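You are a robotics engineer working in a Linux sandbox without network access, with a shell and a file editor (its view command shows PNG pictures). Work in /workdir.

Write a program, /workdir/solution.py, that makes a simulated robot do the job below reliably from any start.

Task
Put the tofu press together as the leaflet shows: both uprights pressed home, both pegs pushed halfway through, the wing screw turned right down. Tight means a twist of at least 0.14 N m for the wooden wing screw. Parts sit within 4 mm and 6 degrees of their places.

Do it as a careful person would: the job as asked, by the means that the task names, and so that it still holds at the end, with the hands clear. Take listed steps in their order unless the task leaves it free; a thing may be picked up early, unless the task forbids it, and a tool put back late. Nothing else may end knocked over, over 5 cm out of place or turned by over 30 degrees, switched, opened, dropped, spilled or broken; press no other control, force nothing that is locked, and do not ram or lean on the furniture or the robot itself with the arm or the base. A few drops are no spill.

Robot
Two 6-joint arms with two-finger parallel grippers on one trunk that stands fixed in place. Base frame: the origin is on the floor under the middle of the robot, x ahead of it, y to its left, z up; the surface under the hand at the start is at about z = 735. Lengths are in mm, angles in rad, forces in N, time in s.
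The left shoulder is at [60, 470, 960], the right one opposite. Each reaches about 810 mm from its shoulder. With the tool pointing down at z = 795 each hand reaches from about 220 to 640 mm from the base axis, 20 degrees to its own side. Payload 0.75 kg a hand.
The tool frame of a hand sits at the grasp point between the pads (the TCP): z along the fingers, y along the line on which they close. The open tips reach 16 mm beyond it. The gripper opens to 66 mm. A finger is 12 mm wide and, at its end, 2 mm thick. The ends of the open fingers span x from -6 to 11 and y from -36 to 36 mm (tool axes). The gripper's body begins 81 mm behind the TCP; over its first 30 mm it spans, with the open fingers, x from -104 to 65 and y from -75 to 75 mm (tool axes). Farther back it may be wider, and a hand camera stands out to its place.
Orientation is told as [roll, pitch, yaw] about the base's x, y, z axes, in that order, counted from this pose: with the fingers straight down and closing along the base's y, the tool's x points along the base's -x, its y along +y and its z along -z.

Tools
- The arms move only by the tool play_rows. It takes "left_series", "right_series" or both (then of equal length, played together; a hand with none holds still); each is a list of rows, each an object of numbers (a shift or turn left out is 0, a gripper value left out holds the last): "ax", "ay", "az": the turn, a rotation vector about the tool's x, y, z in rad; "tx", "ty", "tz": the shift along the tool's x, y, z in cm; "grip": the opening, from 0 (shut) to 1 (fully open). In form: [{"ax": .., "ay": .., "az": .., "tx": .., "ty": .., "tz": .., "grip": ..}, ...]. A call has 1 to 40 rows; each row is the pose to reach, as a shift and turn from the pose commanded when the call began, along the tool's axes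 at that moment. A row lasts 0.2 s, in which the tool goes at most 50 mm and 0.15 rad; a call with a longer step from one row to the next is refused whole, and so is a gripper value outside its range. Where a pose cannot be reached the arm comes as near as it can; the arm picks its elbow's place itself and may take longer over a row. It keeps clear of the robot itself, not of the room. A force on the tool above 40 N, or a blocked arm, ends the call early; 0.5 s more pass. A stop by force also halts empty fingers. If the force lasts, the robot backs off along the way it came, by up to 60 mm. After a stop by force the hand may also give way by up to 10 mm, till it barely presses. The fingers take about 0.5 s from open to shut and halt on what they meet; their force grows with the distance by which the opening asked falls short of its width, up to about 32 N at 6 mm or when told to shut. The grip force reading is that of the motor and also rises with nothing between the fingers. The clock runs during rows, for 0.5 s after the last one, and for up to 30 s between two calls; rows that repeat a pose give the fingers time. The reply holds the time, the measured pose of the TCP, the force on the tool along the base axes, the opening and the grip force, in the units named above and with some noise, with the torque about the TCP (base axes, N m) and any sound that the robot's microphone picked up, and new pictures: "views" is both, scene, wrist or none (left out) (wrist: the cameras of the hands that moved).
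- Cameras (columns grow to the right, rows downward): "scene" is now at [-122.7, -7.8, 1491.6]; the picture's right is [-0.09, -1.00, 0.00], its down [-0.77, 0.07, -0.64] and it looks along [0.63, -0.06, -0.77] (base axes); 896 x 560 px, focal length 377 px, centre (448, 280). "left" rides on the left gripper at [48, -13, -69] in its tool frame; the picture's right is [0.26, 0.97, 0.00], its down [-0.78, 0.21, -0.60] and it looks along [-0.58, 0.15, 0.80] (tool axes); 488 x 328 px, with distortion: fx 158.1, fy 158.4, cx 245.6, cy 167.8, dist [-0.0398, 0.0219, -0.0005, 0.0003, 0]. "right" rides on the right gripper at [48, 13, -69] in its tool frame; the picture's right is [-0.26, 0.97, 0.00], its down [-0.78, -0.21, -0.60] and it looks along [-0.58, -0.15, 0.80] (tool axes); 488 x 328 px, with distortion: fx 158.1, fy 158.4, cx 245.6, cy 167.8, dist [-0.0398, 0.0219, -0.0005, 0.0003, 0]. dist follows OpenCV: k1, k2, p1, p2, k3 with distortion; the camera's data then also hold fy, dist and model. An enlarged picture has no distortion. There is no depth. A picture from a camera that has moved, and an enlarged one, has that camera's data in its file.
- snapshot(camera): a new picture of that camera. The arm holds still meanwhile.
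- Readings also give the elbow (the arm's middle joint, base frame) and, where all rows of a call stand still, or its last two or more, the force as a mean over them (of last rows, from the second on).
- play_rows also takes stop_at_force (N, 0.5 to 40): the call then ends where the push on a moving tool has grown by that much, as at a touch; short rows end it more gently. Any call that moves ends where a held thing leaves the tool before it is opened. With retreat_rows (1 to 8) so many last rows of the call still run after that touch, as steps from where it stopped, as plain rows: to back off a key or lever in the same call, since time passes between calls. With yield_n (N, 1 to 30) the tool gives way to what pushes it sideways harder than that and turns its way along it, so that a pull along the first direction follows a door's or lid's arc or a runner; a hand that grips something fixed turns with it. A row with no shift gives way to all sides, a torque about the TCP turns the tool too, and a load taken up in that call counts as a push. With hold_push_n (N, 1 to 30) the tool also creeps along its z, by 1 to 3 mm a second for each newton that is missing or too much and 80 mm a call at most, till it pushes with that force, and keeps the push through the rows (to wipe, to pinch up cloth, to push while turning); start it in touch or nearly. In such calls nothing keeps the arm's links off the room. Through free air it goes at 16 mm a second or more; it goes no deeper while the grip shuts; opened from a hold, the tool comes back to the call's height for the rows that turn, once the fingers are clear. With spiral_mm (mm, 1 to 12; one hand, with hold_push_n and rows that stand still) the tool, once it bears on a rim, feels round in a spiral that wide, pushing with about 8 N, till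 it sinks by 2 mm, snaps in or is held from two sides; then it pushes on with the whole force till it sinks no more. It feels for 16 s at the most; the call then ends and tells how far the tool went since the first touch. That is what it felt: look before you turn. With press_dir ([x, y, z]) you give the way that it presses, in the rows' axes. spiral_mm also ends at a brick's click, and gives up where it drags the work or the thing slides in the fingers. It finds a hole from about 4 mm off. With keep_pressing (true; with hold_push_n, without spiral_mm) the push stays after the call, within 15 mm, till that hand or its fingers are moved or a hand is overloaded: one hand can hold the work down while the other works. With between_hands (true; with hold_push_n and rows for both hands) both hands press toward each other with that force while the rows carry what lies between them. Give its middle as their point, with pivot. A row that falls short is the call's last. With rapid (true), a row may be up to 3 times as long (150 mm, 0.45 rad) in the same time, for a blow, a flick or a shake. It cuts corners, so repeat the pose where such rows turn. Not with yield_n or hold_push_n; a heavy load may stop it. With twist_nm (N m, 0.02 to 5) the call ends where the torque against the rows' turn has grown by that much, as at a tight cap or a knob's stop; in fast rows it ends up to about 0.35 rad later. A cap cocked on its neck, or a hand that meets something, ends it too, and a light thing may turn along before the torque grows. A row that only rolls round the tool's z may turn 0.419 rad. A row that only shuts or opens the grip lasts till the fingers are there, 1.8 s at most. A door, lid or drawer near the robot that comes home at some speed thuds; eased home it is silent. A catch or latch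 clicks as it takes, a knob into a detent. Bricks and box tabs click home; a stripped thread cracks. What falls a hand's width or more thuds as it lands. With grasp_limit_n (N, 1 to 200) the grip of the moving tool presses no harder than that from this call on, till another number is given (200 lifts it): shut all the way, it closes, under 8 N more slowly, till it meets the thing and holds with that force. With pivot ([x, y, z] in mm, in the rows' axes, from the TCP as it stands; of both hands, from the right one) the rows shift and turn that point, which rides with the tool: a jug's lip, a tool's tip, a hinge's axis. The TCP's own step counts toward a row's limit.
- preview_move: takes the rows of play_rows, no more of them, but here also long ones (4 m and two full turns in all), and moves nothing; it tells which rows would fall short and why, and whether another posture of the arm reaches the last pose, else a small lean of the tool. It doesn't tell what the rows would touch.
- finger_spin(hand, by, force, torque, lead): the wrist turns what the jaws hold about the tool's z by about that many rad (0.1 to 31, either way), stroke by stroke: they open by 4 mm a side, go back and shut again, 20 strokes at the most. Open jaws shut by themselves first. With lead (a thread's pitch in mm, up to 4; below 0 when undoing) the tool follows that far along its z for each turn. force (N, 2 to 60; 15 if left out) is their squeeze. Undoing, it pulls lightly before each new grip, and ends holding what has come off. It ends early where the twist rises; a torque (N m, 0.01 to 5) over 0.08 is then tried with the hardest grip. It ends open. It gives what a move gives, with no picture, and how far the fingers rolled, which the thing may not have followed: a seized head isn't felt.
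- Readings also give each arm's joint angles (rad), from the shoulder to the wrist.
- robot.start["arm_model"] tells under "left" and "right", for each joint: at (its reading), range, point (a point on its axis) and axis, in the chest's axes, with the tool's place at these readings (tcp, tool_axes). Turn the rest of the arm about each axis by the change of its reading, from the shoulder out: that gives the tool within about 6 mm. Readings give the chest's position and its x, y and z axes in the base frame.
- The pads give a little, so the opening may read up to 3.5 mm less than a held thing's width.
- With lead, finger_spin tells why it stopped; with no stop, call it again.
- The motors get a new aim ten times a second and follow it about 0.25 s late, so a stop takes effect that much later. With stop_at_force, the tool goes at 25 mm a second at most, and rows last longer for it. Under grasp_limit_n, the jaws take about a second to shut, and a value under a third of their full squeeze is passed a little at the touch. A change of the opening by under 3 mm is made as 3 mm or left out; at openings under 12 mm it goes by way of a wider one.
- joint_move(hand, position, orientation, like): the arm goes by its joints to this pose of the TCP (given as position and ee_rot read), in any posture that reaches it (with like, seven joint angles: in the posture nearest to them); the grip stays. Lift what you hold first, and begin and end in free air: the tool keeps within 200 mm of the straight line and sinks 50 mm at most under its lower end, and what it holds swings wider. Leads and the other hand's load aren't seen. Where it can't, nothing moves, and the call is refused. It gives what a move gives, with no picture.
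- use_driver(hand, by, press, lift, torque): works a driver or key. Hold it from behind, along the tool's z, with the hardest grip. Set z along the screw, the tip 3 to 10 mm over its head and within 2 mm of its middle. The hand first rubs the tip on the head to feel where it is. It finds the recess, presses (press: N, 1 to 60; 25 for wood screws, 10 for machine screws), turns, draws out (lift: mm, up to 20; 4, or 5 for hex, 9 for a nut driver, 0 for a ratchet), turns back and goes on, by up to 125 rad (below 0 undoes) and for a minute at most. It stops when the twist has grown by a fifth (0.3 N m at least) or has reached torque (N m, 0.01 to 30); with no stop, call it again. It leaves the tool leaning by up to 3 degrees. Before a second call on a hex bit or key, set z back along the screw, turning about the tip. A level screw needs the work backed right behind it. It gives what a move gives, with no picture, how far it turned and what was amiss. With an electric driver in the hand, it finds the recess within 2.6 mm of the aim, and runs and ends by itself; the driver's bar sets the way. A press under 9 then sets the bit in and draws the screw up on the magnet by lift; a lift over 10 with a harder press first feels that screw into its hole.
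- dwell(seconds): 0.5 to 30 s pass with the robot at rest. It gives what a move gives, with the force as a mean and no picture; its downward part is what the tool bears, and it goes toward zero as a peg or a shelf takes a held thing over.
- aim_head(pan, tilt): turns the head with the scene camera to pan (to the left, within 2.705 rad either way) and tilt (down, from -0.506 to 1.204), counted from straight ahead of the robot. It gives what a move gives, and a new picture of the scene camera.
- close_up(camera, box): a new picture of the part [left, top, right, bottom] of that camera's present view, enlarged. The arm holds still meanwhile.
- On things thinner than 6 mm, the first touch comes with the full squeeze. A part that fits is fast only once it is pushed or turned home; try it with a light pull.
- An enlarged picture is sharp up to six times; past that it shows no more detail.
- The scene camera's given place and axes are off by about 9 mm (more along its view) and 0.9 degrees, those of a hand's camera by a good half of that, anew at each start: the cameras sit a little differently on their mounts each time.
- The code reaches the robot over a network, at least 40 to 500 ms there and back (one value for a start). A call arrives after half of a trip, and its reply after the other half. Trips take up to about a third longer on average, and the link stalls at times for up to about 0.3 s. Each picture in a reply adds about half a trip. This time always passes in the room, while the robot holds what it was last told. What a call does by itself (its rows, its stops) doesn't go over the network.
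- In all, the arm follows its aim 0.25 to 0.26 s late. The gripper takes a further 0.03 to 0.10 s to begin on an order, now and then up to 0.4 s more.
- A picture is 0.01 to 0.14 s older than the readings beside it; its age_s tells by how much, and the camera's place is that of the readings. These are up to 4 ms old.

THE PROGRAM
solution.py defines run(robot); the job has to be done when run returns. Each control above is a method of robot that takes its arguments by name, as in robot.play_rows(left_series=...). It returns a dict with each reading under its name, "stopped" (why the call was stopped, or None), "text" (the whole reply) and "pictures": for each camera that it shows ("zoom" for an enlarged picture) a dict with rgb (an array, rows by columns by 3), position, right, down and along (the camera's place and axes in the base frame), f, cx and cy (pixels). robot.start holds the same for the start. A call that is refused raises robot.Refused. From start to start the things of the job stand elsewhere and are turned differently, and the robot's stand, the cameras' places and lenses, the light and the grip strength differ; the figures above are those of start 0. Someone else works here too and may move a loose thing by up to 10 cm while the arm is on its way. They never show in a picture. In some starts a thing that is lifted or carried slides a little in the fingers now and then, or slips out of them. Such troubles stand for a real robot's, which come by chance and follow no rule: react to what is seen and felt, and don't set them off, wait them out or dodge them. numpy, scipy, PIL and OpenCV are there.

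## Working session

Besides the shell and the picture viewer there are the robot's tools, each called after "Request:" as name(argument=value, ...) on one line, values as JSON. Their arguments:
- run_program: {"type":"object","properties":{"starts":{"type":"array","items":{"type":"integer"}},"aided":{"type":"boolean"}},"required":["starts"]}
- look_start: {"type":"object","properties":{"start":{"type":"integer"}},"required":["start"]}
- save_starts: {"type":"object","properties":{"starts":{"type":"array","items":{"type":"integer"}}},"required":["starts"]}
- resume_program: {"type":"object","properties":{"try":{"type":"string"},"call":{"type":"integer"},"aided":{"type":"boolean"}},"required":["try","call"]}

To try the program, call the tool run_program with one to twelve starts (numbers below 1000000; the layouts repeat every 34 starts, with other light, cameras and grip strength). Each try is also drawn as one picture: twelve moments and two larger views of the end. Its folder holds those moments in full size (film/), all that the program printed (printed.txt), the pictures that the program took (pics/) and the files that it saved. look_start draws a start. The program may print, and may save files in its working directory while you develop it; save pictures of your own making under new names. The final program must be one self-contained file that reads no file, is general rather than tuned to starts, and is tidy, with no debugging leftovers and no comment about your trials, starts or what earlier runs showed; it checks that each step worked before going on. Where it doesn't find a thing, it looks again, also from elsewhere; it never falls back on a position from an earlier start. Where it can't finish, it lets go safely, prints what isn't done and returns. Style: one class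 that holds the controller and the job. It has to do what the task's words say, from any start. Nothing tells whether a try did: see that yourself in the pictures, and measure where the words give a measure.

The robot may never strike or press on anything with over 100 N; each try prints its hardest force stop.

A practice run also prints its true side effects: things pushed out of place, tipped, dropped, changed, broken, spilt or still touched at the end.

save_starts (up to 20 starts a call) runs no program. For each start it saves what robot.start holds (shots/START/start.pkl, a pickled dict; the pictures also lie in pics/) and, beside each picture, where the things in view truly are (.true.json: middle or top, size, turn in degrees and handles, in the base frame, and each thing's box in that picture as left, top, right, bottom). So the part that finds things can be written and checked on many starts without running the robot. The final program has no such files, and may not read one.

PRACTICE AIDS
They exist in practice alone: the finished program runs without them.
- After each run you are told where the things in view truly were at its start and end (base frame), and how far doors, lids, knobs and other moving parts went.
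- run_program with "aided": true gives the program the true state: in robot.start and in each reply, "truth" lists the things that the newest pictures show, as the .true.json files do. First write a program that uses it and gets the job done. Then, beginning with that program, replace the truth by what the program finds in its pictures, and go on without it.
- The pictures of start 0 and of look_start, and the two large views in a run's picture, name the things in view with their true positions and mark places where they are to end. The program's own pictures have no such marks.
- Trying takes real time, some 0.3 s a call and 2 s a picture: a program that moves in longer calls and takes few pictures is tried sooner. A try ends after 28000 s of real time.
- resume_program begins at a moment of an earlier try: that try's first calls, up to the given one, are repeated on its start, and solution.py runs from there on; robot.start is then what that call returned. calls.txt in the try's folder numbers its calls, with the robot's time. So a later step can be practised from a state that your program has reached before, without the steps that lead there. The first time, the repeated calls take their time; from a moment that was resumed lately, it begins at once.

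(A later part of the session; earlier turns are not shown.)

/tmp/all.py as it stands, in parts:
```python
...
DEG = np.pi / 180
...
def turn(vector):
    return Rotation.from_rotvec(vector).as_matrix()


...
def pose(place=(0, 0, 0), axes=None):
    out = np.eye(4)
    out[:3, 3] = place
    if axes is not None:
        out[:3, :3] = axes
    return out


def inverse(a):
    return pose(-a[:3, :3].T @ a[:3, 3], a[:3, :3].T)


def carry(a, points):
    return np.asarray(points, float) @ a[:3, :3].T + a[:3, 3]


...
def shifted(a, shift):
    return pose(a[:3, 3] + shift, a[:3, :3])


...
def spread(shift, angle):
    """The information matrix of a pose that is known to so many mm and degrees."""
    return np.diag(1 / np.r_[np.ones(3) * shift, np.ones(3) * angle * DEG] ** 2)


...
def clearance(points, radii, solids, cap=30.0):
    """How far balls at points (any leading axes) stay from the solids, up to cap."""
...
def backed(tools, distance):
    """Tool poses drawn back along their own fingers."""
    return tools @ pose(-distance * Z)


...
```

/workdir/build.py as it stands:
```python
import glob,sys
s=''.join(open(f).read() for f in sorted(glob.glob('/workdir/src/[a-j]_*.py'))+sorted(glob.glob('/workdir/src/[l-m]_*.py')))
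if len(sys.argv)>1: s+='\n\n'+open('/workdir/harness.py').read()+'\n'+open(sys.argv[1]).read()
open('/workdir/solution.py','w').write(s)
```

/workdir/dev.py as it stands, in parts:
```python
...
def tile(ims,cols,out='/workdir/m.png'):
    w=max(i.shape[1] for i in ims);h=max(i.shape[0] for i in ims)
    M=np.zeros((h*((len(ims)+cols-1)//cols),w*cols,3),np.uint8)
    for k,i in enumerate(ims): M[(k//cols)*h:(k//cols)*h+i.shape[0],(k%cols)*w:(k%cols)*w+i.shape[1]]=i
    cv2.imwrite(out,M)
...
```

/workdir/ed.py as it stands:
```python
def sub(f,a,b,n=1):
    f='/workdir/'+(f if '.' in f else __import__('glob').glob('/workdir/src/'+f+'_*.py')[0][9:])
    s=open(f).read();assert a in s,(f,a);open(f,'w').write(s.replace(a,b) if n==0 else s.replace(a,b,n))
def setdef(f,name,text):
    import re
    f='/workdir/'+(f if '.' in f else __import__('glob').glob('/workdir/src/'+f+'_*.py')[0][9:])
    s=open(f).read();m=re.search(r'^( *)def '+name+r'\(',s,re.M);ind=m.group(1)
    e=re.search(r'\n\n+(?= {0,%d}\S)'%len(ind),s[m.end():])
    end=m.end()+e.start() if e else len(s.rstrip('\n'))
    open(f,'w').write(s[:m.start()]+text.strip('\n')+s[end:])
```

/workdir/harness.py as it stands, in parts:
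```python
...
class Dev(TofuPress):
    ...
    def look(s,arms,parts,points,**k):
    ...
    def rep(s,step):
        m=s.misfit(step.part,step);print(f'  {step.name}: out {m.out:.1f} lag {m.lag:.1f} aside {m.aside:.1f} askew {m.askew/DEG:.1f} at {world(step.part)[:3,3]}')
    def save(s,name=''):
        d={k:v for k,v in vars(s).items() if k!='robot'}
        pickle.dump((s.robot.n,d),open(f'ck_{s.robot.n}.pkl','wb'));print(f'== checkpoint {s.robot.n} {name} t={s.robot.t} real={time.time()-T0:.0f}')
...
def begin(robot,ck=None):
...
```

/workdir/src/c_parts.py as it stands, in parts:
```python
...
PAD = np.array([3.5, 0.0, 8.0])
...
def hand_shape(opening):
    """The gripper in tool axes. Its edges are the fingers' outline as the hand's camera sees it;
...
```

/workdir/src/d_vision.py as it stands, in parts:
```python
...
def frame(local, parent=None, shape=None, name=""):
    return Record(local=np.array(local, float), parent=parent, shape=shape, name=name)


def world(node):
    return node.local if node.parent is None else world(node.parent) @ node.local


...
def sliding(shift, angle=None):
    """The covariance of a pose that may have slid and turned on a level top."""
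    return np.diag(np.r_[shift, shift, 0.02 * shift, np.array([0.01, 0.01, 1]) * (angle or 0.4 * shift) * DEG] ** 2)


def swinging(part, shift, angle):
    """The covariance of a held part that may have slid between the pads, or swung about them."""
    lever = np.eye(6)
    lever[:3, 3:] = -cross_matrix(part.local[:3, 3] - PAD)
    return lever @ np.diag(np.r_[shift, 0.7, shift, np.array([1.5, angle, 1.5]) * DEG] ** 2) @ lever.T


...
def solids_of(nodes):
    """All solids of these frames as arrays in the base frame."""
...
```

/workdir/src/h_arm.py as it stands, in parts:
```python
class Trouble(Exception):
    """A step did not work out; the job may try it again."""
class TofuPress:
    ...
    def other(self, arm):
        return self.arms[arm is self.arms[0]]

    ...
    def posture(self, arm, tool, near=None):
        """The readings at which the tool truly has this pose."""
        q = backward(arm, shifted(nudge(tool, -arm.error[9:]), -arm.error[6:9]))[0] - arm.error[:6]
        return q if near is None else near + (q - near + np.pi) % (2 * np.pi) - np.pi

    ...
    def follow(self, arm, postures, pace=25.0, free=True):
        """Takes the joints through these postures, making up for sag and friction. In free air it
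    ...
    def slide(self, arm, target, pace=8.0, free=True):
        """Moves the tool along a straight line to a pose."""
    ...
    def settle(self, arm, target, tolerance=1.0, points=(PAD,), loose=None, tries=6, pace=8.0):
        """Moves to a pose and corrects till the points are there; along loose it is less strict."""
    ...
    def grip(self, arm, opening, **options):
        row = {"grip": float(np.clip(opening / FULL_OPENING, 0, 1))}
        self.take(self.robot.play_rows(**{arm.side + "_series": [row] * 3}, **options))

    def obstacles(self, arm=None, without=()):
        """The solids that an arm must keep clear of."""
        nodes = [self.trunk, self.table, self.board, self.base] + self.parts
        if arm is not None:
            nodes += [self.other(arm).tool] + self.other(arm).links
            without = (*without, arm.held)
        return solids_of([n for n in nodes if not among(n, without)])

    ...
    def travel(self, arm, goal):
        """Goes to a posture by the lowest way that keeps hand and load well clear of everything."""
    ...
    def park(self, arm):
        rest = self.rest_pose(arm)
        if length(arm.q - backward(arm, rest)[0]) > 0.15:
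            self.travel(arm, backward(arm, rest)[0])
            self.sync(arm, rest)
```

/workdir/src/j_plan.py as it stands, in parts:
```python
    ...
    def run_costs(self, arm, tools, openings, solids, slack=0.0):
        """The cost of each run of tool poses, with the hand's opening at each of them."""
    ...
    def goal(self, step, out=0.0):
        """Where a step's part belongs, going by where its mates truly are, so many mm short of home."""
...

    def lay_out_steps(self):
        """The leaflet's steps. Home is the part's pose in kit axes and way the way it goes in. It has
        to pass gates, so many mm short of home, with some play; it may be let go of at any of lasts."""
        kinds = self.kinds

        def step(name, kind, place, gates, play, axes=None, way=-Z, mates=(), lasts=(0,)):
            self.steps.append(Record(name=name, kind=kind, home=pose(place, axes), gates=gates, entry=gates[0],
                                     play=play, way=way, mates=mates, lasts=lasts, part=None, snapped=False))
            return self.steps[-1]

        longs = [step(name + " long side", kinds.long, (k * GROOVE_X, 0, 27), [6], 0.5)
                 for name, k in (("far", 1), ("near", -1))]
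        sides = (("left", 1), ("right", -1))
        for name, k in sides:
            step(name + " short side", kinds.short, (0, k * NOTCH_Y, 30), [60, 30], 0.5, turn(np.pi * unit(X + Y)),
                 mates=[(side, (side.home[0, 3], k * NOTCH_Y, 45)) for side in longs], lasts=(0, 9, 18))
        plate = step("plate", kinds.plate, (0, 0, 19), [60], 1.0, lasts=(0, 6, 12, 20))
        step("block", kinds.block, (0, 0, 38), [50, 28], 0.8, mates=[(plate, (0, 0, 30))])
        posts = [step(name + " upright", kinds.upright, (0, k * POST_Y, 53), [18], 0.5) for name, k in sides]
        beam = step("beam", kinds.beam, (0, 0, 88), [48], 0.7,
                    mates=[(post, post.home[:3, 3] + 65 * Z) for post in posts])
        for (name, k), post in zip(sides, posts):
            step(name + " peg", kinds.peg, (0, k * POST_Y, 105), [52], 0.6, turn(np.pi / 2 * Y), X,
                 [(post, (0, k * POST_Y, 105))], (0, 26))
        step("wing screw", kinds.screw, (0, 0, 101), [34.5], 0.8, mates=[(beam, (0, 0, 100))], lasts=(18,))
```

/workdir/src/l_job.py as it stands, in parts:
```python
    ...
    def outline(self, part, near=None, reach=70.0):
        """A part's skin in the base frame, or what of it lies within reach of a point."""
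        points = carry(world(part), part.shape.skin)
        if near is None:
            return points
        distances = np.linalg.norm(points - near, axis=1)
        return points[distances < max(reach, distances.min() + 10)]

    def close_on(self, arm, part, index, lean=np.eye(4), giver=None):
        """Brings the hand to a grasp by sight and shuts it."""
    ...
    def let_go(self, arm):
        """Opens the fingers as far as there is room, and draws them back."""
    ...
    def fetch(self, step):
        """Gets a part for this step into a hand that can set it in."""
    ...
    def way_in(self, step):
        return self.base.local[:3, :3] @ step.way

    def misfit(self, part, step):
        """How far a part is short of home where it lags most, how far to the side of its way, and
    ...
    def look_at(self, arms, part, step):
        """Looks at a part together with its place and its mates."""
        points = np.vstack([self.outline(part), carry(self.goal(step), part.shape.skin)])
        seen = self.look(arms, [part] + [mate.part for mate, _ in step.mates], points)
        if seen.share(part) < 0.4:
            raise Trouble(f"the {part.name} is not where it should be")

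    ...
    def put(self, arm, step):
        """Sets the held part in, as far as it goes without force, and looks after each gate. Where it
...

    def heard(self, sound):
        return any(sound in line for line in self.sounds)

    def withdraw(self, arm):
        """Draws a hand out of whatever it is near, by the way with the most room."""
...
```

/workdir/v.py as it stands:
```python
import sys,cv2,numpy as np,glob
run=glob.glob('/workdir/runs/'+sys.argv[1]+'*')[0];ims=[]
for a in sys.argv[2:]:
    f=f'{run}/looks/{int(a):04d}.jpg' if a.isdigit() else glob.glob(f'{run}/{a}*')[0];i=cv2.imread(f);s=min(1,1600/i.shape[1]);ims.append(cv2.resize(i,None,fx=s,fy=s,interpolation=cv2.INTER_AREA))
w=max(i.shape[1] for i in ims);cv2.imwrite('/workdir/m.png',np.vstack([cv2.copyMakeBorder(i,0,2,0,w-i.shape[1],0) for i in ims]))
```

```bash
cd /workdir; head -75 runs/017_start18/printed.txt | cut -c1-200
```

```text
  look 380 base 0.94 0.1mm/0.0 | tool 0.3mm/0.1 | upright 0.1mm/0.0 0.92 (6.6s)
  left upright: out -0.9 lag -0.8 aside 0.7 askew 0.5 at [489.83  72.67 823.15]
## right upright
  plan upright left cost 8.0 direct False w24.0 pad [ 0.  0. 60.] tilt 30 (0.1s)
  look 384 base 0.00 0.0mm/0.0 | tool 0.1mm/0.1 | upright 0.2mm/0.3 0.90 (3.6s)
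  look 387 base 0.00 0.0mm/0.0 | tool 0.2mm/0.1 | upright 0.1mm/0.1 0.86 (2.2s)
  look 393 base 0.00 0.0mm/0.0 | tool 0.3mm/0.0 | upright 0.2mm/0.3 0.98 (3.5s)
  meet cost 8.0 w32.0 pad [ 0.  0. -6.] at [306.3    6.1  878.13] (0.4s)
  look 400 base 0.98 0.1mm/0.0 | tool 1.3mm/0.4 | tool 0.7mm/0.0 | upright 0.2mm/0.2 0.91 (5.1s)
  look 404 base 0.99 0.1mm/0.0 | tool 0.1mm/0.0 | tool 0.2mm/0.0 | upright 0.1mm/0.2 0.92 (4.8s)
== checkpoint 413 fetched t=782.0 real=171
  look 418 base 0.89 0.0mm/0.0 | tool 0.7mm/0.3 | upright 0.4mm/0.3 0.94 (4.2s)
  look 422 base 0.97 0.0mm/0.0 | tool 0.2mm/0.2 | upright 0.3mm/0.1 0.93 (2.8s)
  feed 433 20.9/0.0 17.7/0.5 15.7/0.4 12.5/0.6 9.2/0.4 F [-4.  -2.3  3.2]
  look 435 base 0.98 0.1mm/0.0 | tool 0.4mm/0.1 | upright 0.0mm/0.1 0.91 (3.0s)
  feed 438 9.6/0.1 4.8/0.7 1.9/0.2 1.4/0.7 F [-8.6 -3.8  5.1]
  look 440 base 0.98 0.2mm/0.0 | tool 0.2mm/0.1 | upright 0.2mm/0.2 0.94 (3.5s)
  right upright: out 1.6 lag 1.6 aside 0.6 askew 0.3 at [ 488.21 -142.91  825.6 ]
== checkpoint 440 put t=835.4 real=300
   SOUND 443 heard: snap
  look 449 base 0.97 0.2mm/0.0 | tool 0.3mm/0.1 | upright 0.8mm/0.4 0.95 (3.4s)
  right upright: out -0.3 lag -0.3 aside 0.4 askew 0.3 at [ 488.31 -143.31  823.72]
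== checkpoint 449 right upright t=849.3 real=337
## beam
  plan beam right cost 2.4 direct True w44.0 pad [0. 0. 2.] tilt 30 (0.1s)
  look 454 base 1.00 0.0mm/0.0 | tool 0.8mm/0.1 | beam 0.4mm/0.1 0.99 (3.2s)
  look 458 base 1.00 0.0mm/0.0 | tool 0.4mm/0.1 | beam 0.1mm/0.1 1.00 (2.5s)
  look 465 base 1.00 0.0mm/0.0 | tool 0.2mm/0.1 | beam 0.3mm/0.2 0.99 (3.9s)
== checkpoint 465 fetched t=879.3 real=406
  look 468 base 0.99 0.0mm/0.0 | tool 0.9mm/0.2 | upright 0.1mm/0.1 0.95 | upright 0.0mm/0.1 0.97 | beam 0.3mm/0.0 0.98 (3.2s)
  look 472 base 0.99 0.1mm/0.0 | tool 0.1mm/0.0 | upright 0.0mm/0.0 0.95 | upright 0.0mm/0.1 0.97 | beam 0.0mm/0.0 0.98 (3.1s)
  feed 482 52.0/0.4 46.6/0.2 43.9/0.3 41.1/0.5 F [1.4 0.7 3.2]
  look 484 base 0.99 0.1mm/0.0 | tool 0.3mm/0.1 | upright 0.0mm/0.0 0.95 | upright 0.0mm/0.1 0.98 | beam 0.3mm/0.1 0.98 (3.3s)
  feed 490 40.6/0.6 33.7/0.9 24.5/0.6 16.5/0.9 9.8/1.1 2.2/0.4 -0.4/0.3 F [-3.6 -4.4  3.4]
  look 492 base 0.97 0.1mm/0.0 | tool 0.3mm/0.1 | upright 0.0mm/0.1 0.93 | upright 0.1mm/0.1 0.96 | beam 0.2mm/0.2 0.96 (3.6s)
  beam: out -0.5 lag -0.4 aside 0.2 askew 0.1 at [489.   -35.17 858.57]
== checkpoint 492 put t=923.5 real=510
  look 498 base 0.98 0.1mm/0.0 | tool 0.2mm/0.1 | beam 0.1mm/0.1 0.95 | upright 0.0mm/0.0 0.93 | upright 0.1mm/0.1 0.88 (2.8s)
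  beam: out -0.6 lag -0.5 aside 0.1 askew 0.1 at [489.08 -35.15 858.52]
== checkpoint 498 beam t=931.1 real=529
## left peg
  plan peg right cost 8.7 direct False w8.0 pad [0. 0. 9.] tilt 0 (2.6s)
  plan peg right cost 8.8 direct False w8.0 pad [0. 0. 9.] tilt 0 (3.3s)
  look 503 base 0.98 0.1mm/0.0 | tool 0.5mm/0.0 | peg 0.3mm/0.1 0.80 (2.5s)
  look 507 base 0.97 0.1mm/0.0 | tool 0.3mm/0.0 | peg 0.1mm/0.1 0.82 (2.5s)
  look 513 base 0.97 0.0mm/0.0 | tool 0.3mm/0.0 | peg 0.3mm/0.1 0.84 (3.2s)
  meet cost 8.7 w8.0 pad [  0.   0. -30.] at [317.96 -18.67 874.52] (2.0s)
  look 520 base 0.96 0.1mm/0.0 | tool 0.3mm/0.1 | tool 1.1mm/0.3 | peg 0.1mm/0.4 0.87 (5.1s)
  look 524 base 0.93 0.1mm/0.0 | tool 0.2mm/0.0 | tool 0.1mm/0.0 | peg 0.1mm/0.1 0.88 (4.4s)
== checkpoint 533 fetched t=1016.3 real=709
  look 537 base 0.98 0.1mm/0.0 | tool 0.4mm/0.0 | upright 0.1mm/0.0 0.86 | peg 0.3mm/0.2 0.92 (3.1s)
  look 541 base 0.99 0.1mm/0.0 | tool 0.2mm/0.0 | upright 0.0mm/0.0 0.61 | peg 0.2mm/0.1 0.95 (3.6s)
  feed 545 53.6/0.4 50.2/0.6 47.2/0.6 44.2/0.5 F [-5.4  7.   1.6]
  look 547 base 0.98 0.3mm/0.0 | tool 0.1mm/0.0 | upright 0.0mm/0.0 0.50 | peg 0.2mm/0.2 0.94 (3.1s)
  feed 554 44.7/0.5 36.3/0.9 28.5/0.5 20.5/0.7 12.7/0.8 3.9/0.6 0.6/0.7 -1.4/0.7 F [-7.2  6.7  4.3]
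  look 556 base 0.00 0.2mm/0.0 | tool 0.2mm/0.0 | upright 0.0mm/0.0 0.00 | peg 0.3mm/0.2 0.95 (3.5s)
  left peg: out -1.3 lag -1.3 aside 0.8 askew 0.5 at [490.39  71.94 875.35]
== checkpoint 556 put t=1053.2 real=810
  look 562 base 0.00 0.2mm/0.0 | tool 0.6mm/0.1 | peg 0.3mm/0.5 0.85 | upright 0.3mm/0.4 0.87 (2.5s)
  left peg: out -1.1 lag -1.1 aside 1.1 askew 0.4 at [490.25  71.94 875.44]
== checkpoint 562 left peg t=1061.2 real=831
## right peg
  plan peg right cost 9.9 direct True w8.0 pad [ 0.  0. -9.] tilt 0 (2.9s)
  look 568 base 0.99 0.1mm/0.0 | tool 0.4mm/0.0 | peg 0.3mm/0.3 0.85 (2.5s)
  look 571 base 0.99 0.1mm/0.0 | tool 0.3mm/0.0 | peg 0.2mm/0.1 0.86 (2.3s)
  look 577 base 1.00 0.0mm/0.0 | tool 0.2mm/0.1 | peg 0.4mm/0.7 0.90 (3.6s)
== checkpoint 577 fetched t=1092.1 real=888
  look 580 base 0.84 0.0mm/0.0 | tool 0.7mm/0.1 | upright 0.0mm/0.0 1.00 | peg 0.6mm/0.3 0.87 (4.0s)
  look 584 base 0.87 0.0mm/0.0 | tool 0.1mm/0.1 | upright 0.0mm/0.0 0.99 | peg 0.1mm/0.3 0.82 (3.9s)
  feed 592 56.0/0.2 51.8/1.3 51.5/2.2 50.8/2.8 50.9/2.6 50.7/3.3 50.3/4.0 49.8/4.2 F [-10.9  -5.8   2.6]
  look 594 base 0.90 1.0mm/0.3 | tool 0.3mm/0.0 | upright 0.0mm/0.1 0.94 | peg 0.4mm/0.6 0.85 (4.2s)
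  feed 604 55.2/0.1 51.5/0.7 48.8/0.6 46.7/0.7 44.0/0.3 F [-11.   -6.7  -1.4]
  look 606 base 0.98 0.2mm/0.1 | tool 0.3mm/0.1 | upright 0.0mm/0.1 0.99 | peg 0.1mm/0.3 0.86 (4.2s)
  feed 609 44.1/0.6 35.6/0.5 27.9/0.3 23.3/1.0 F [-10.7  -6.5  -1.4]
  look 611 base 0.98 0.1mm/0.0 | tool 0.4mm/0.0 | upright 0.1mm/0.1 0.98 | peg 0.2mm/0.3 0.85 (4.2s)
```

View /workdir/runs/017_start18/film.png

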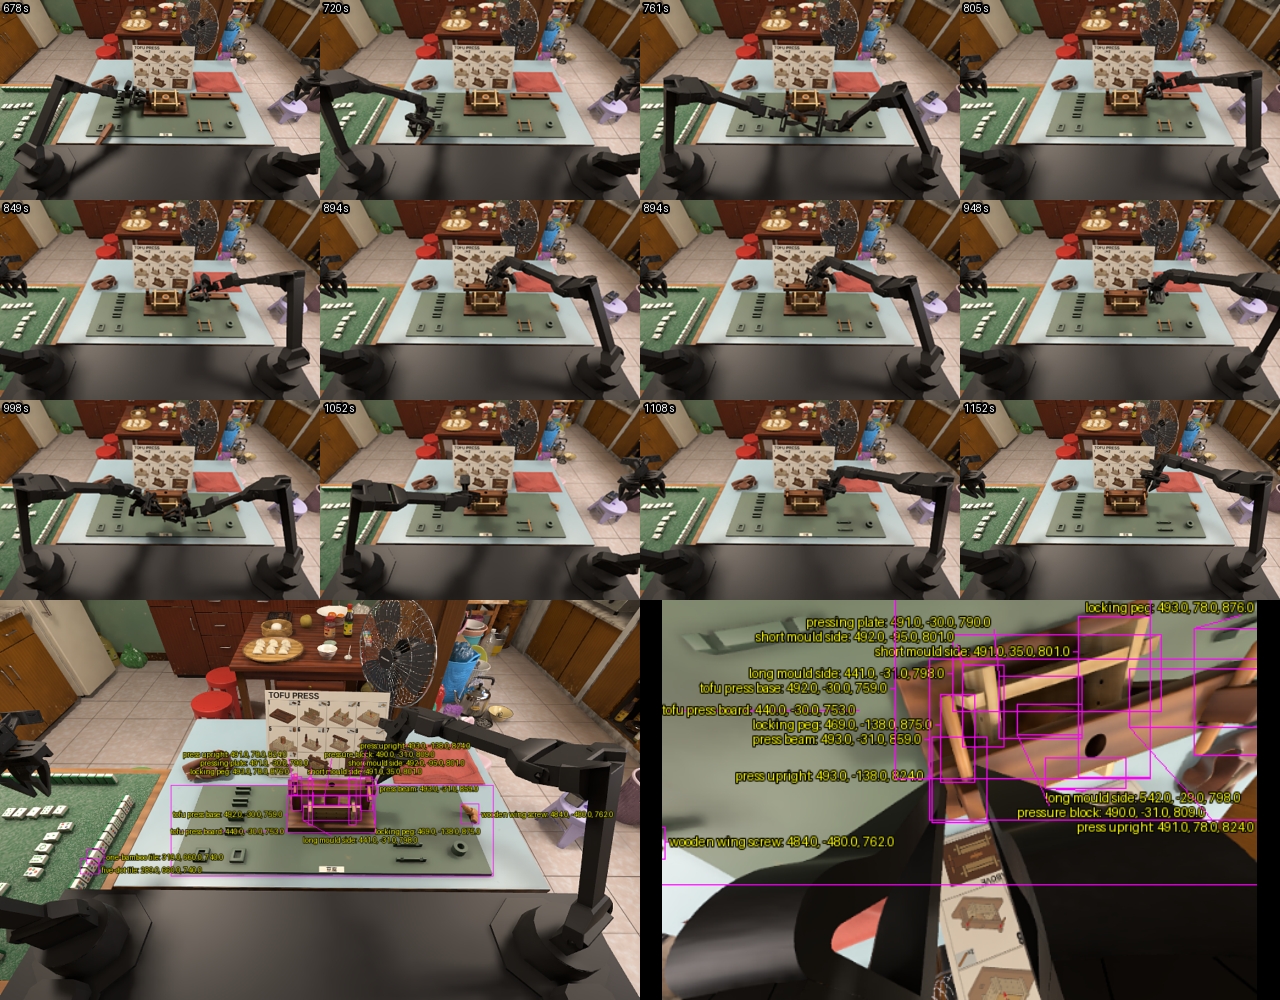

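```bash
cd /workdir; for d in runs/007* runs/008*; do echo $d; ls --full-time $d/pics | sed -n '2p;$p' | cut -c30-; ls --full-time $d/solution.py $d/printed.txt | cut -c30-; done; nproc; ps aux --sort=-%cpu | head -5
```

```text
runs/007_start15
73 1970-01-01 00:00:00.000000000 +0000 000_left.json
50 1970-01-01 00:00:00.000000000 +0000 011_zoom.png
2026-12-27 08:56:42.737892881 +0000 runs/007_start15/printed.txt
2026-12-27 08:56:42.444103511 +0000 runs/007_start15/solution.py
runs/007_start18
74 1970-01-01 00:00:00.000000000 +0000 000_left.json
51 1970-01-01 00:00:00.000000000 +0000 011_zoom.png
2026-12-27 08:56:41.498464435 +0000 runs/007_start18/printed.txt
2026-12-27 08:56:41.102286257 +0000 runs/007_start18/solution.py
runs/007_start3
73 1970-01-01 00:00:00.000000000 +0000 000_left.json
65 1970-01-01 00:00:00.000000000 +0000 011_zoom.png
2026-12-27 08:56:41.878286222 +0000 runs/007_start3/printed.txt
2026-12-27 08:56:41.568545562 +0000 runs/007_start3/solution.py
runs/008_start1
73 1970-01-01 00:00:00.000000000 +0000 000_left.json
26 1970-01-01 00:00:00.000000000 +0000 217_left.png
 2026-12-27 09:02:13.330271337 +0000 runs/008_start1/printed.txt
 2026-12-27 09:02:13.038300076 +0000 runs/008_start1/solution.py
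runs/008_start18
74 1970-01-01 00:00:00.000000000 +0000 000_left.json
19 1970-01-01 00:00:00.000000000 +0000 217_left.png
 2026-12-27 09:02:13.446271332 +0000 runs/008_start18/printed.txt
 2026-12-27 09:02:13.157456955 +0000 runs/008_start18/solution.py
2
USER       PID %CPU %MEM    VSZ   RSS TTY      STAT START   TIME COMMAND
agent     3157  7.6  0.0   5772  3044 ?        S    11:00   0:00 bash /dev/fd/3
root         1  0.3  0.3  65352 13144 ?        S<Ll 08:25   0:34 /process_api --firecracker-init --addr 0.0.0.0:2024 --max-ws-buffer-size 32768 --block-local-connections --log-vsock-port 5002 --control-vsock-port 5001 --listen-vsock-port 2024 --tcp-readiness-only --auth-required
root      1853  0.3  0.0      0     0 ?        I    09:16   0:18 [kdamond.0]
```

```bash
cd /workdir; python3 - <<'E'
from ed import *
sub('j','''    def lay_out_steps(''','''    def plan_touch(self, part, line, way, lean_cost):
        """An arm, and a turn of its shut hand, with which the fingertips can follow a line of points.
        The fingers are to point along way, as nearly as lean_cost makes it worth."""
        axes = Rotation.from_quat(np.random.default_rng(2).standard_normal((9000, 4))).as_matrix()
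        leans = np.arccos(axes[:, :, 2] @ way)
        axes, leans = axes[leans < 68 * DEG], leans[leans < 68 * DEG]
        tools = np.tile(np.eye(4), (len(axes), len(line), 1, 1))
        tools[..., :3, :3], tools[..., :3, 3] = axes[:, None], line - (axes @ PAD)[:, None]
        tools = np.concatenate([tools, backed(tools[:, :1], 30)], 1)
        solids = self.obstacles(without=[part])
        costs = np.array([self.run_costs(arm, tools, 0.0, solids) + lean_cost * leans ** 2 for arm in self.arms])
        side, k = np.unravel_index(costs.argmin(), costs.shape)
        if not np.isfinite(costs.min()):
            raise Trouble(f"the {part.name} is out of reach")
        return self.arms[side], lambda point: pose(point - axes[k] @ PAD, axes[k])

    def lay_out_steps(''')
sub('l','''    def heard(self''','''    def reach_for(self, part, step, line, way, lean_cost):
        """Brings shut fingertips to the start of a line; gives the arm and its pose for any point."""
        arm, tool_at = self.plan_touch(part, line, way, lean_cost)
        self.park(self.other(arm))
        self.withdraw(arm)
        self.grip(arm, 0)
        self.travel(arm, self.posture(arm, backed(tool_at(line[0]), 15)))
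        self.look_at([arm], part, step)
        return arm, tool_at

    def push_through(self, step):
        """Pushes a peg on with the fingertips till it stands out equally on both sides."""
        part, way = step.part, self.way_in(step)

        def end():
            return world(part)[:3, 3] - 40 * world(part)[:3, 2] * np.sign(world(part)[:3, 2] @ way)

        out = self.misfit(part, step).out
        arm, tool_at = self.reach_for(part, step, end() + np.outer([-16, out / 2 - 7, out - 6], way), way, 1.0)
        self.settle(arm, tool_at(end() - 14 * way), 1.0, loose=way, tries=3)
        hand = solids_of([frame(tool_at(np.zeros(3)), shape=hand_shape(0))])
        gaps = np.arange(2, 16, 0.25)
        standoff = gaps[np.argmax(clearance(np.outer(gaps + 3, way), 3.0, hand) > 0)]
        for _ in range(5):
            out = self.misfit(part, step).out
            if out < 1.5:
                break
            aim = end() + (out - 3.0 * (out > 8) - standoff) * way
            before = carry(arm.tool.local, PAD)
            self.settle(arm, tool_at(aim), 1.0, loose=way, tries=2, pace=4.0)
            moved = max((carry(arm.tool.local, PAD) - end()) @ way + standoff, 0)
            part.local = shifted(part.local, moved * step.way)
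            part.doubt = part.doubt + np.diag(np.r_[2.5 * np.abs(step.way) + 0.3, [0.5 * DEG] * 3] ** 2)
            self.look_at([arm], part, step)
            standoff = np.clip((end() - carry(arm.tool.local, PAD)) @ way, 2, 12)
        self.slide(arm, shifted(arm.tool.local, -12 * way))

    def heard(self''')
sub('l','''            before = carry(arm.tool.local, PAD)
''','')
E
cat > x3.py <<'E'
def run(robot):
    c=begin(robot,'017_start18/ck_617.pkl');c.log2=[]
    c.push_through(c.steps[10]);c.rep(c.steps[10]);c.save('peg')
    for st in c.steps[11:]:
        print('##',st.name);c.sounds=[]
        try: arm=c.fetch(st)
        except Trouble as t:
            print(t)
            for a in c.arms: c.withdraw(a)
            arm=c.fetch(st)
        c.save('fetched');c.put(arm,st);c.rep(st);c.save('put')
E
python3 build.py x3.py
```

```text
(no output)
```

Request:
resume_program(try="017_start18", call=617)

```text
start 18: the program ran to its end; ended at 1266 s after 59 calls; force stops 0; side effects: tp screw is still touched; picture: runs/018_start18/film.png
truly, at the start (base frame, mm): long mould side middle [575.0, 270.0, 780.0], turned -90.0 degrees; short mould side middle [460.0, 270.0, 777.0], turned -90.0 degrees; locking peg middle [335.0, -230.0, 761.0], turned -90.0 degrees; long mould side middle [520.0, 270.0, 780.0], turned -90.0 degrees; short mould side middle [405.0, 270.0, 777.0], turned -90.0 degrees; locking peg middle [335.0, -285.0, 761.0], turned -90.0 degrees; pressing plate middle [455.0, -275.0, 766.0], turned -90.0 degrees; pressure block middle [393.0, -377.0, 775.0], turned 17.0 degrees; press beam middle [568.0, -335.0, 759.0], turned -90.0 degrees; press upright middle [359.0, 400.0, 760.0], turned 174.0 degrees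; press upright middle [274.0, 309.0, 760.0], turned 170.0 degrees; wooden wing screw middle [485.0, -479.0, 762.0], turned -24.0 degrees; tofu press board middle [440.0, -30.0, 753.0], turned -90.0 degrees; tofu press base middle [490.0, -30.0, 759.0], turned -90.0 degrees; tofu press leaflet middle [749.0, -16.0, 868.0], turned -92.0 degrees
truly, at the end (base frame, mm): long mould side middle [442.0, -30.0, 798.0], turned -90.0 degrees; short mould side middle [491.0, 35.0, 801.0], turned 1.0 degrees; locking peg middle [493.0, 79.0, 876.0], turned 89.0 degrees; long mould side middle [542.0, -29.0, 798.0], turned -90.0 degrees; short mould side middle [492.0, -95.0, 801.0], turned -179.0 degrees; locking peg middle [484.0, -138.0, 876.0], turned -86.0 degrees; pressing plate middle [491.0, -30.0, 790.0], turned -89.0 degrees; pressure block middle [491.0, -31.0, 809.0], turned 112.0 degrees; press beam middle [493.0, -30.0, 859.0], turned -90.0 degrees; press upright middle [491.0, 78.0, 824.0], turned 90.0 degrees; press upright middle [493.0, -138.0, 824.0], turned 90.0 degrees; wooden wing screw middle [493.0, -30.0, 893.0], turned 106.0 degrees; tofu press base middle [492.0, -30.0, 759.0], turned -90.0 degrees; tofu press board middle [440.0, -30.0, 753.0], turned -90.0 degrees; tofu press leaflet middle [749.0, -16.0, 868.0], turned -92.0 degrees; five-dot tile middle [289.0, 660.0, 740.0], turned 0.0 degrees
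  look 621 base 0.99 0.0mm/0.0 | tool 0.4mm/0.1 | peg 0.1mm/0.2 0.83 | upright 0.1mm/0.0 0.89 (2.7s)
  look 627 base 0.00 0.1mm/0.0 | tool 0.2mm/0.0 | peg 0.5mm/0.1 0.47 | upright 0.0mm/0.0 0.94 (3.8s)
  look 631 base 0.00 0.0mm/0.0 | tool 0.1mm/0.0 | peg 1.2mm/0.1 0.42 | upright 0.0mm/0.0 0.93 (3.8s)
  right peg: out 0.0 lag 0.2 aside 1.6 askew 1.8 at [ 490.3  -144.38  874.66]
== checkpoint 632 peg t=1181.2 real=76
## wing screw
  plan wing screw right cost 2.6 direct True w28.0 pad [0.  0.  4.3] tilt 40 (0.6s)
  look 637 base 0.50 0.0mm/0.0 | tool 1.2mm/0.1 | wing screw 2.1mm/1.1 0.64 (4.7s)
  look 641 base 0.76 0.0mm/0.0 | tool 0.4mm/0.1 | wing screw 0.2mm/0.2 0.62 (3.6s)
  look 649 base 0.12 0.0mm/0.0 | tool 0.3mm/0.1 | wing screw 1.1mm/3.8 0.83 (3.9s)
== checkpoint 649 fetched t=1216.9 real=170
  look 653 base 0.94 0.1mm/0.0 | tool 0.7mm/0.3 | beam 0.4mm/0.1 0.96 | wing screw 0.5mm/1.6 0.86 (3.5s)
  look 657 base 0.96 0.0mm/0.0 | tool 0.2mm/0.1 | beam 0.2mm/0.0 0.99 | wing screw 0.1mm/0.4 0.87 (3.1s)
  feed 667 36.5/1.1 33.4/1.2 29.1/1.1 24.2/1.1 F [-2.4 -3.2  3.5]
  look 669 base 0.96 0.1mm/0.0 | tool 0.2mm/0.1 | beam 0.2mm/0.1 0.97 | wing screw 0.2mm/0.6 0.85 (2.9s)
  feed 674 24.2/1.2 20.0/0.4 19.9/0.7 19.9/0.9 19.8/0.9 20.0/1.0 F [-5.  -3.6  6.4]
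  look 676 base 0.94 0.4mm/0.0 | tool 0.1mm/0.1 | beam 0.8mm/0.1 0.96 | wing screw 0.1mm/0.5 0.85 (3.8s)
  wing screw: out 20.0 lag 20.1 aside 0.2 askew 0.8 at [491.02 -34.9  892.2 ]
== checkpoint 676 put t=1265.2 real=305
```

```bash
cd /workdir; cat runs/018_start18/printed.txt | cut -c1-200 | head -20
```

```text
  look 621 base 0.99 0.0mm/0.0 | tool 0.4mm/0.1 | peg 0.1mm/0.2 0.83 | upright 0.1mm/0.0 0.89 (2.7s)
  look 627 base 0.00 0.1mm/0.0 | tool 0.2mm/0.0 | peg 0.5mm/0.1 0.47 | upright 0.0mm/0.0 0.94 (3.8s)
  look 631 base 0.00 0.0mm/0.0 | tool 0.1mm/0.0 | peg 1.2mm/0.1 0.42 | upright 0.0mm/0.0 0.93 (3.8s)
  right peg: out 0.0 lag 0.2 aside 1.6 askew 1.8 at [ 490.3  -144.38  874.66]
== checkpoint 632 peg t=1181.2 real=76
## wing screw
  plan wing screw right cost 2.6 direct True w28.0 pad [0.  0.  4.3] tilt 40 (0.6s)
  look 637 base 0.50 0.0mm/0.0 | tool 1.2mm/0.1 | wing screw 2.1mm/1.1 0.64 (4.7s)
  look 641 base 0.76 0.0mm/0.0 | tool 0.4mm/0.1 | wing screw 0.2mm/0.2 0.62 (3.6s)
  look 649 base 0.12 0.0mm/0.0 | tool 0.3mm/0.1 | wing screw 1.1mm/3.8 0.83 (3.9s)
== checkpoint 649 fetched t=1216.9 real=170
  look 653 base 0.94 0.1mm/0.0 | tool 0.7mm/0.3 | beam 0.4mm/0.1 0.96 | wing screw 0.5mm/1.6 0.86 (3.5s)
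  look 657 base 0.96 0.0mm/0.0 | tool 0.2mm/0.1 | beam 0.2mm/0.0 0.99 | wing screw 0.1mm/0.4 0.87 (3.1s)
  feed 667 36.5/1.1 33.4/1.2 29.1/1.1 24.2/1.1 F [-2.4 -3.2  3.5]
  look 669 base 0.96 0.1mm/0.0 | tool 0.2mm/0.1 | beam 0.2mm/0.1 0.97 | wing screw 0.2mm/0.6 0.85 (2.9s)
  feed 674 24.2/1.2 20.0/0.4 19.9/0.7 19.9/0.9 19.8/0.9 20.0/1.0 F [-5.  -3.6  6.4]
  look 676 base 0.94 0.4mm/0.0 | tool 0.1mm/0.1 | beam 0.8mm/0.1 0.96 | wing screw 0.1mm/0.5 0.85 (3.8s)
  wing screw: out 20.0 lag 20.1 aside 0.2 askew 0.8 at [491.02 -34.9  892.2 ]
== checkpoint 676 put t=1265.2 real=305
```

```bash
cd /workdir; python3 v.py 018 621 627 631
```

```text
(no output)
```

View /workdir/m.png

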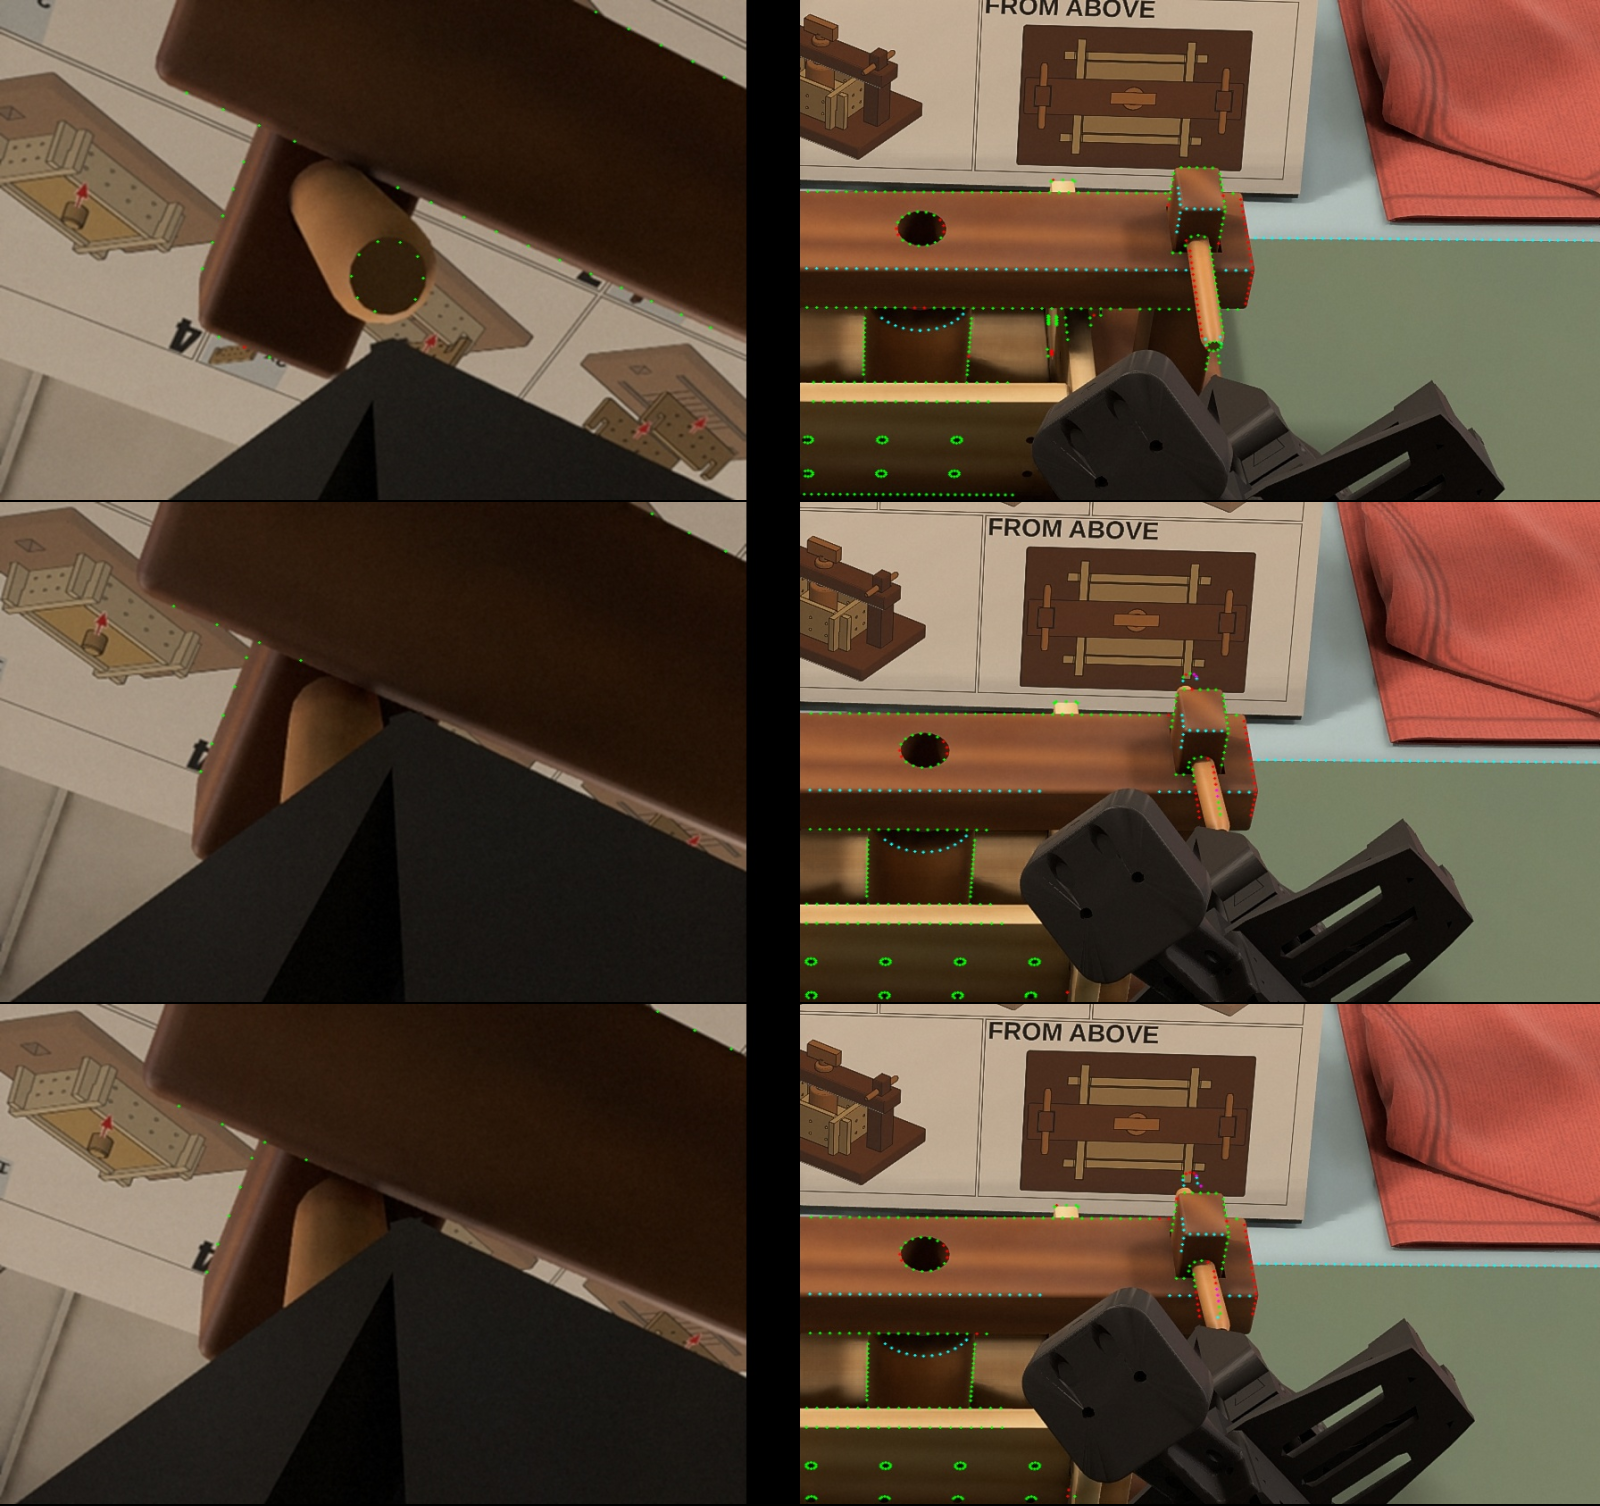

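```bash
cd /workdir; python3 - <<'E'
from ed import *
setdef('l','push_through','''
    def push_through(self, step):
        """Takes a peg anew by its free end and leads it on till it stands out equally on both sides."""
        part, kind = step.part, step.kind
        at = world(part) @ kind.grasps
        there = pose(self.misfit(part, step).out * self.way_in(step)) @ at
        tools = np.stack([at, backed(at, 18), backed(at, 40), there, backed(there, 30)], 1)
        solids = self.obstacles(without=[part])
        costs = np.array([self.run_costs(arm, tools, kind.openings[:, None], solids) for arm in self.arms])
        if not np.isfinite(costs.min()):
            raise Trouble(f"the {step.name} is out of reach")
        side, index = np.unravel_index(costs.argmin(), costs.shape)
        arm = self.arms[side]
        self.park(self.other(arm))
        self.close_on(arm, part, index)
        self.settle(arm, shifted(arm.tool.local, self.goal(step, 1.0)[:3, 3] - world(part)[:3, 3]), 1.0, tries=3, pace=4.0)
        self.let_go(arm)
        return arm

    # ------------------------------------------------------------ the wing screw

    PITCH = 4.0

    def wound(self, step, angle):
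        """The screw's pose once it has been turned in by a further angle."""
        here = world(step.part)
        heading = np.arctan2(here[1, 0], here[0, 0]) - angle
        return pose(self.goal(step, self.misfit(step.part, step).out - self.PITCH * angle / (2 * np.pi))[:3, 3],
                    turn(heading * Z))

    def plan_stroke(self, step, arm, grasps, openings, most):
        """Which of these grasps turns the screw farthest with ease, and how far."""
        angles = np.linspace(0, most, int(most / 0.17) + 2)
        tools = np.array([self.wound(step, angle) for angle in angles]) @ grasps[:, None]
        runs = np.stack([tools[:, 1:], tools[:, :-1], backed(tools[:, 1:], 30), backed(tools[:, :-1], 40)], 2)
        costs = self.run_costs(arm, runs, openings[:, None, None], self.obstacles(without=[step.part]))
        merits = 4 * angles[1:] - np.maximum.accumulate(costs, 1)
        index, k = np.unravel_index(merits.argmax(), merits.shape)
        return Record(arm=arm, index=index, angle=angles[k + 1], merit=merits.max())

    def stroke(self, arm, step, angle, sink=1.5):
        grasp, postures = inverse(step.part.local), [arm.q]
        for part_of in np.linspace(0, angle, int(angle / 0.12) + 2)[1:]:
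            postures.append(self.posture(arm, shifted(self.wound(step, part_of) @ grasp, -sink * Z), postures[-1]))
        self.follow(arm, postures[1:], 20.0, free=False)
        step.part.doubt = step.part.doubt + swinging(step.part, 0.8, 1.5)
        self.base.doubt = self.base.doubt + sliding(1.0)

    def wing_tip(self, step, angle):
        """Where a fingertip runs that pushes the wing round."""
        return carry(self.wound(step, angle), turn(0.62 * Z) @ (0, 25, 28))

    def spin(self, arm, tool_at, step, angle):
        postures = [arm.q]
        for part_of in np.linspace(-0.3, angle, int(angle / 0.3) + 2):
            postures.append(self.posture(arm, tool_at(self.wing_tip(step, part_of)), postures[-1]))
        self.follow(arm, postures[1:], 8.0)
        step.part.local = inverse(self.base.local) @ self.wound(step, angle)
        step.part.doubt = np.linalg.inv(spread(np.array([0.7, 0.7, 1.5]), np.array([0.7, 0.7, 15])))
        self.base.doubt = self.base.doubt + sliding(2.0)
''')
E
cat > x4.py <<'E'
def run(robot):
    c=begin(robot,'018_start18/ck_676.pkl');st=c.steps[11];arm=c.arms[1];part=arm.held;c.log2=[]
    def rep():
        c.rep(st);w=world(part);print('   heading',np.arctan2(w[1,0],w[0,0])/DEG,arm.force,arm.torque,c.base.local[:3,3],c.robot.n)
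    rep();p=c.plan_stroke(st,arm,inverse(part.local)[None],np.array([35.]),2.6);print(p.angle,p.merit)
    c.stroke(arm,st,p.angle);rep();c.look_at([arm],part,st);rep()
    c.let_go(arm);c.look_at([arm],part,st);rep();c.save('released')
    line=np.array([c.wing_tip(st,-.5)+22*Z]+[c.wing_tip(st,a) for a in np.arange(8)*np.pi/4])
    arm,tool_at=c.reach_for(part,st,line,-Z,3.0);print('tilt',np.arccos(-tool_at(line[0])[2,2])/DEG)
    c.settle(arm,tool_at(c.wing_tip(st,-.5)+22*Z),1.5,tries=2);c.slide(arm,tool_at(c.wing_tip(st,-.5)))
    for k in range(3):
        c.spin(arm,tool_at,st,2*np.pi);rep();c.look([arm],[part],c.outline(part));rep();c.save()
    pickle.dump(c.log2,open('log2.pkl','wb'))
E
python3 build.py x4.py
```

```text
(no output)
```

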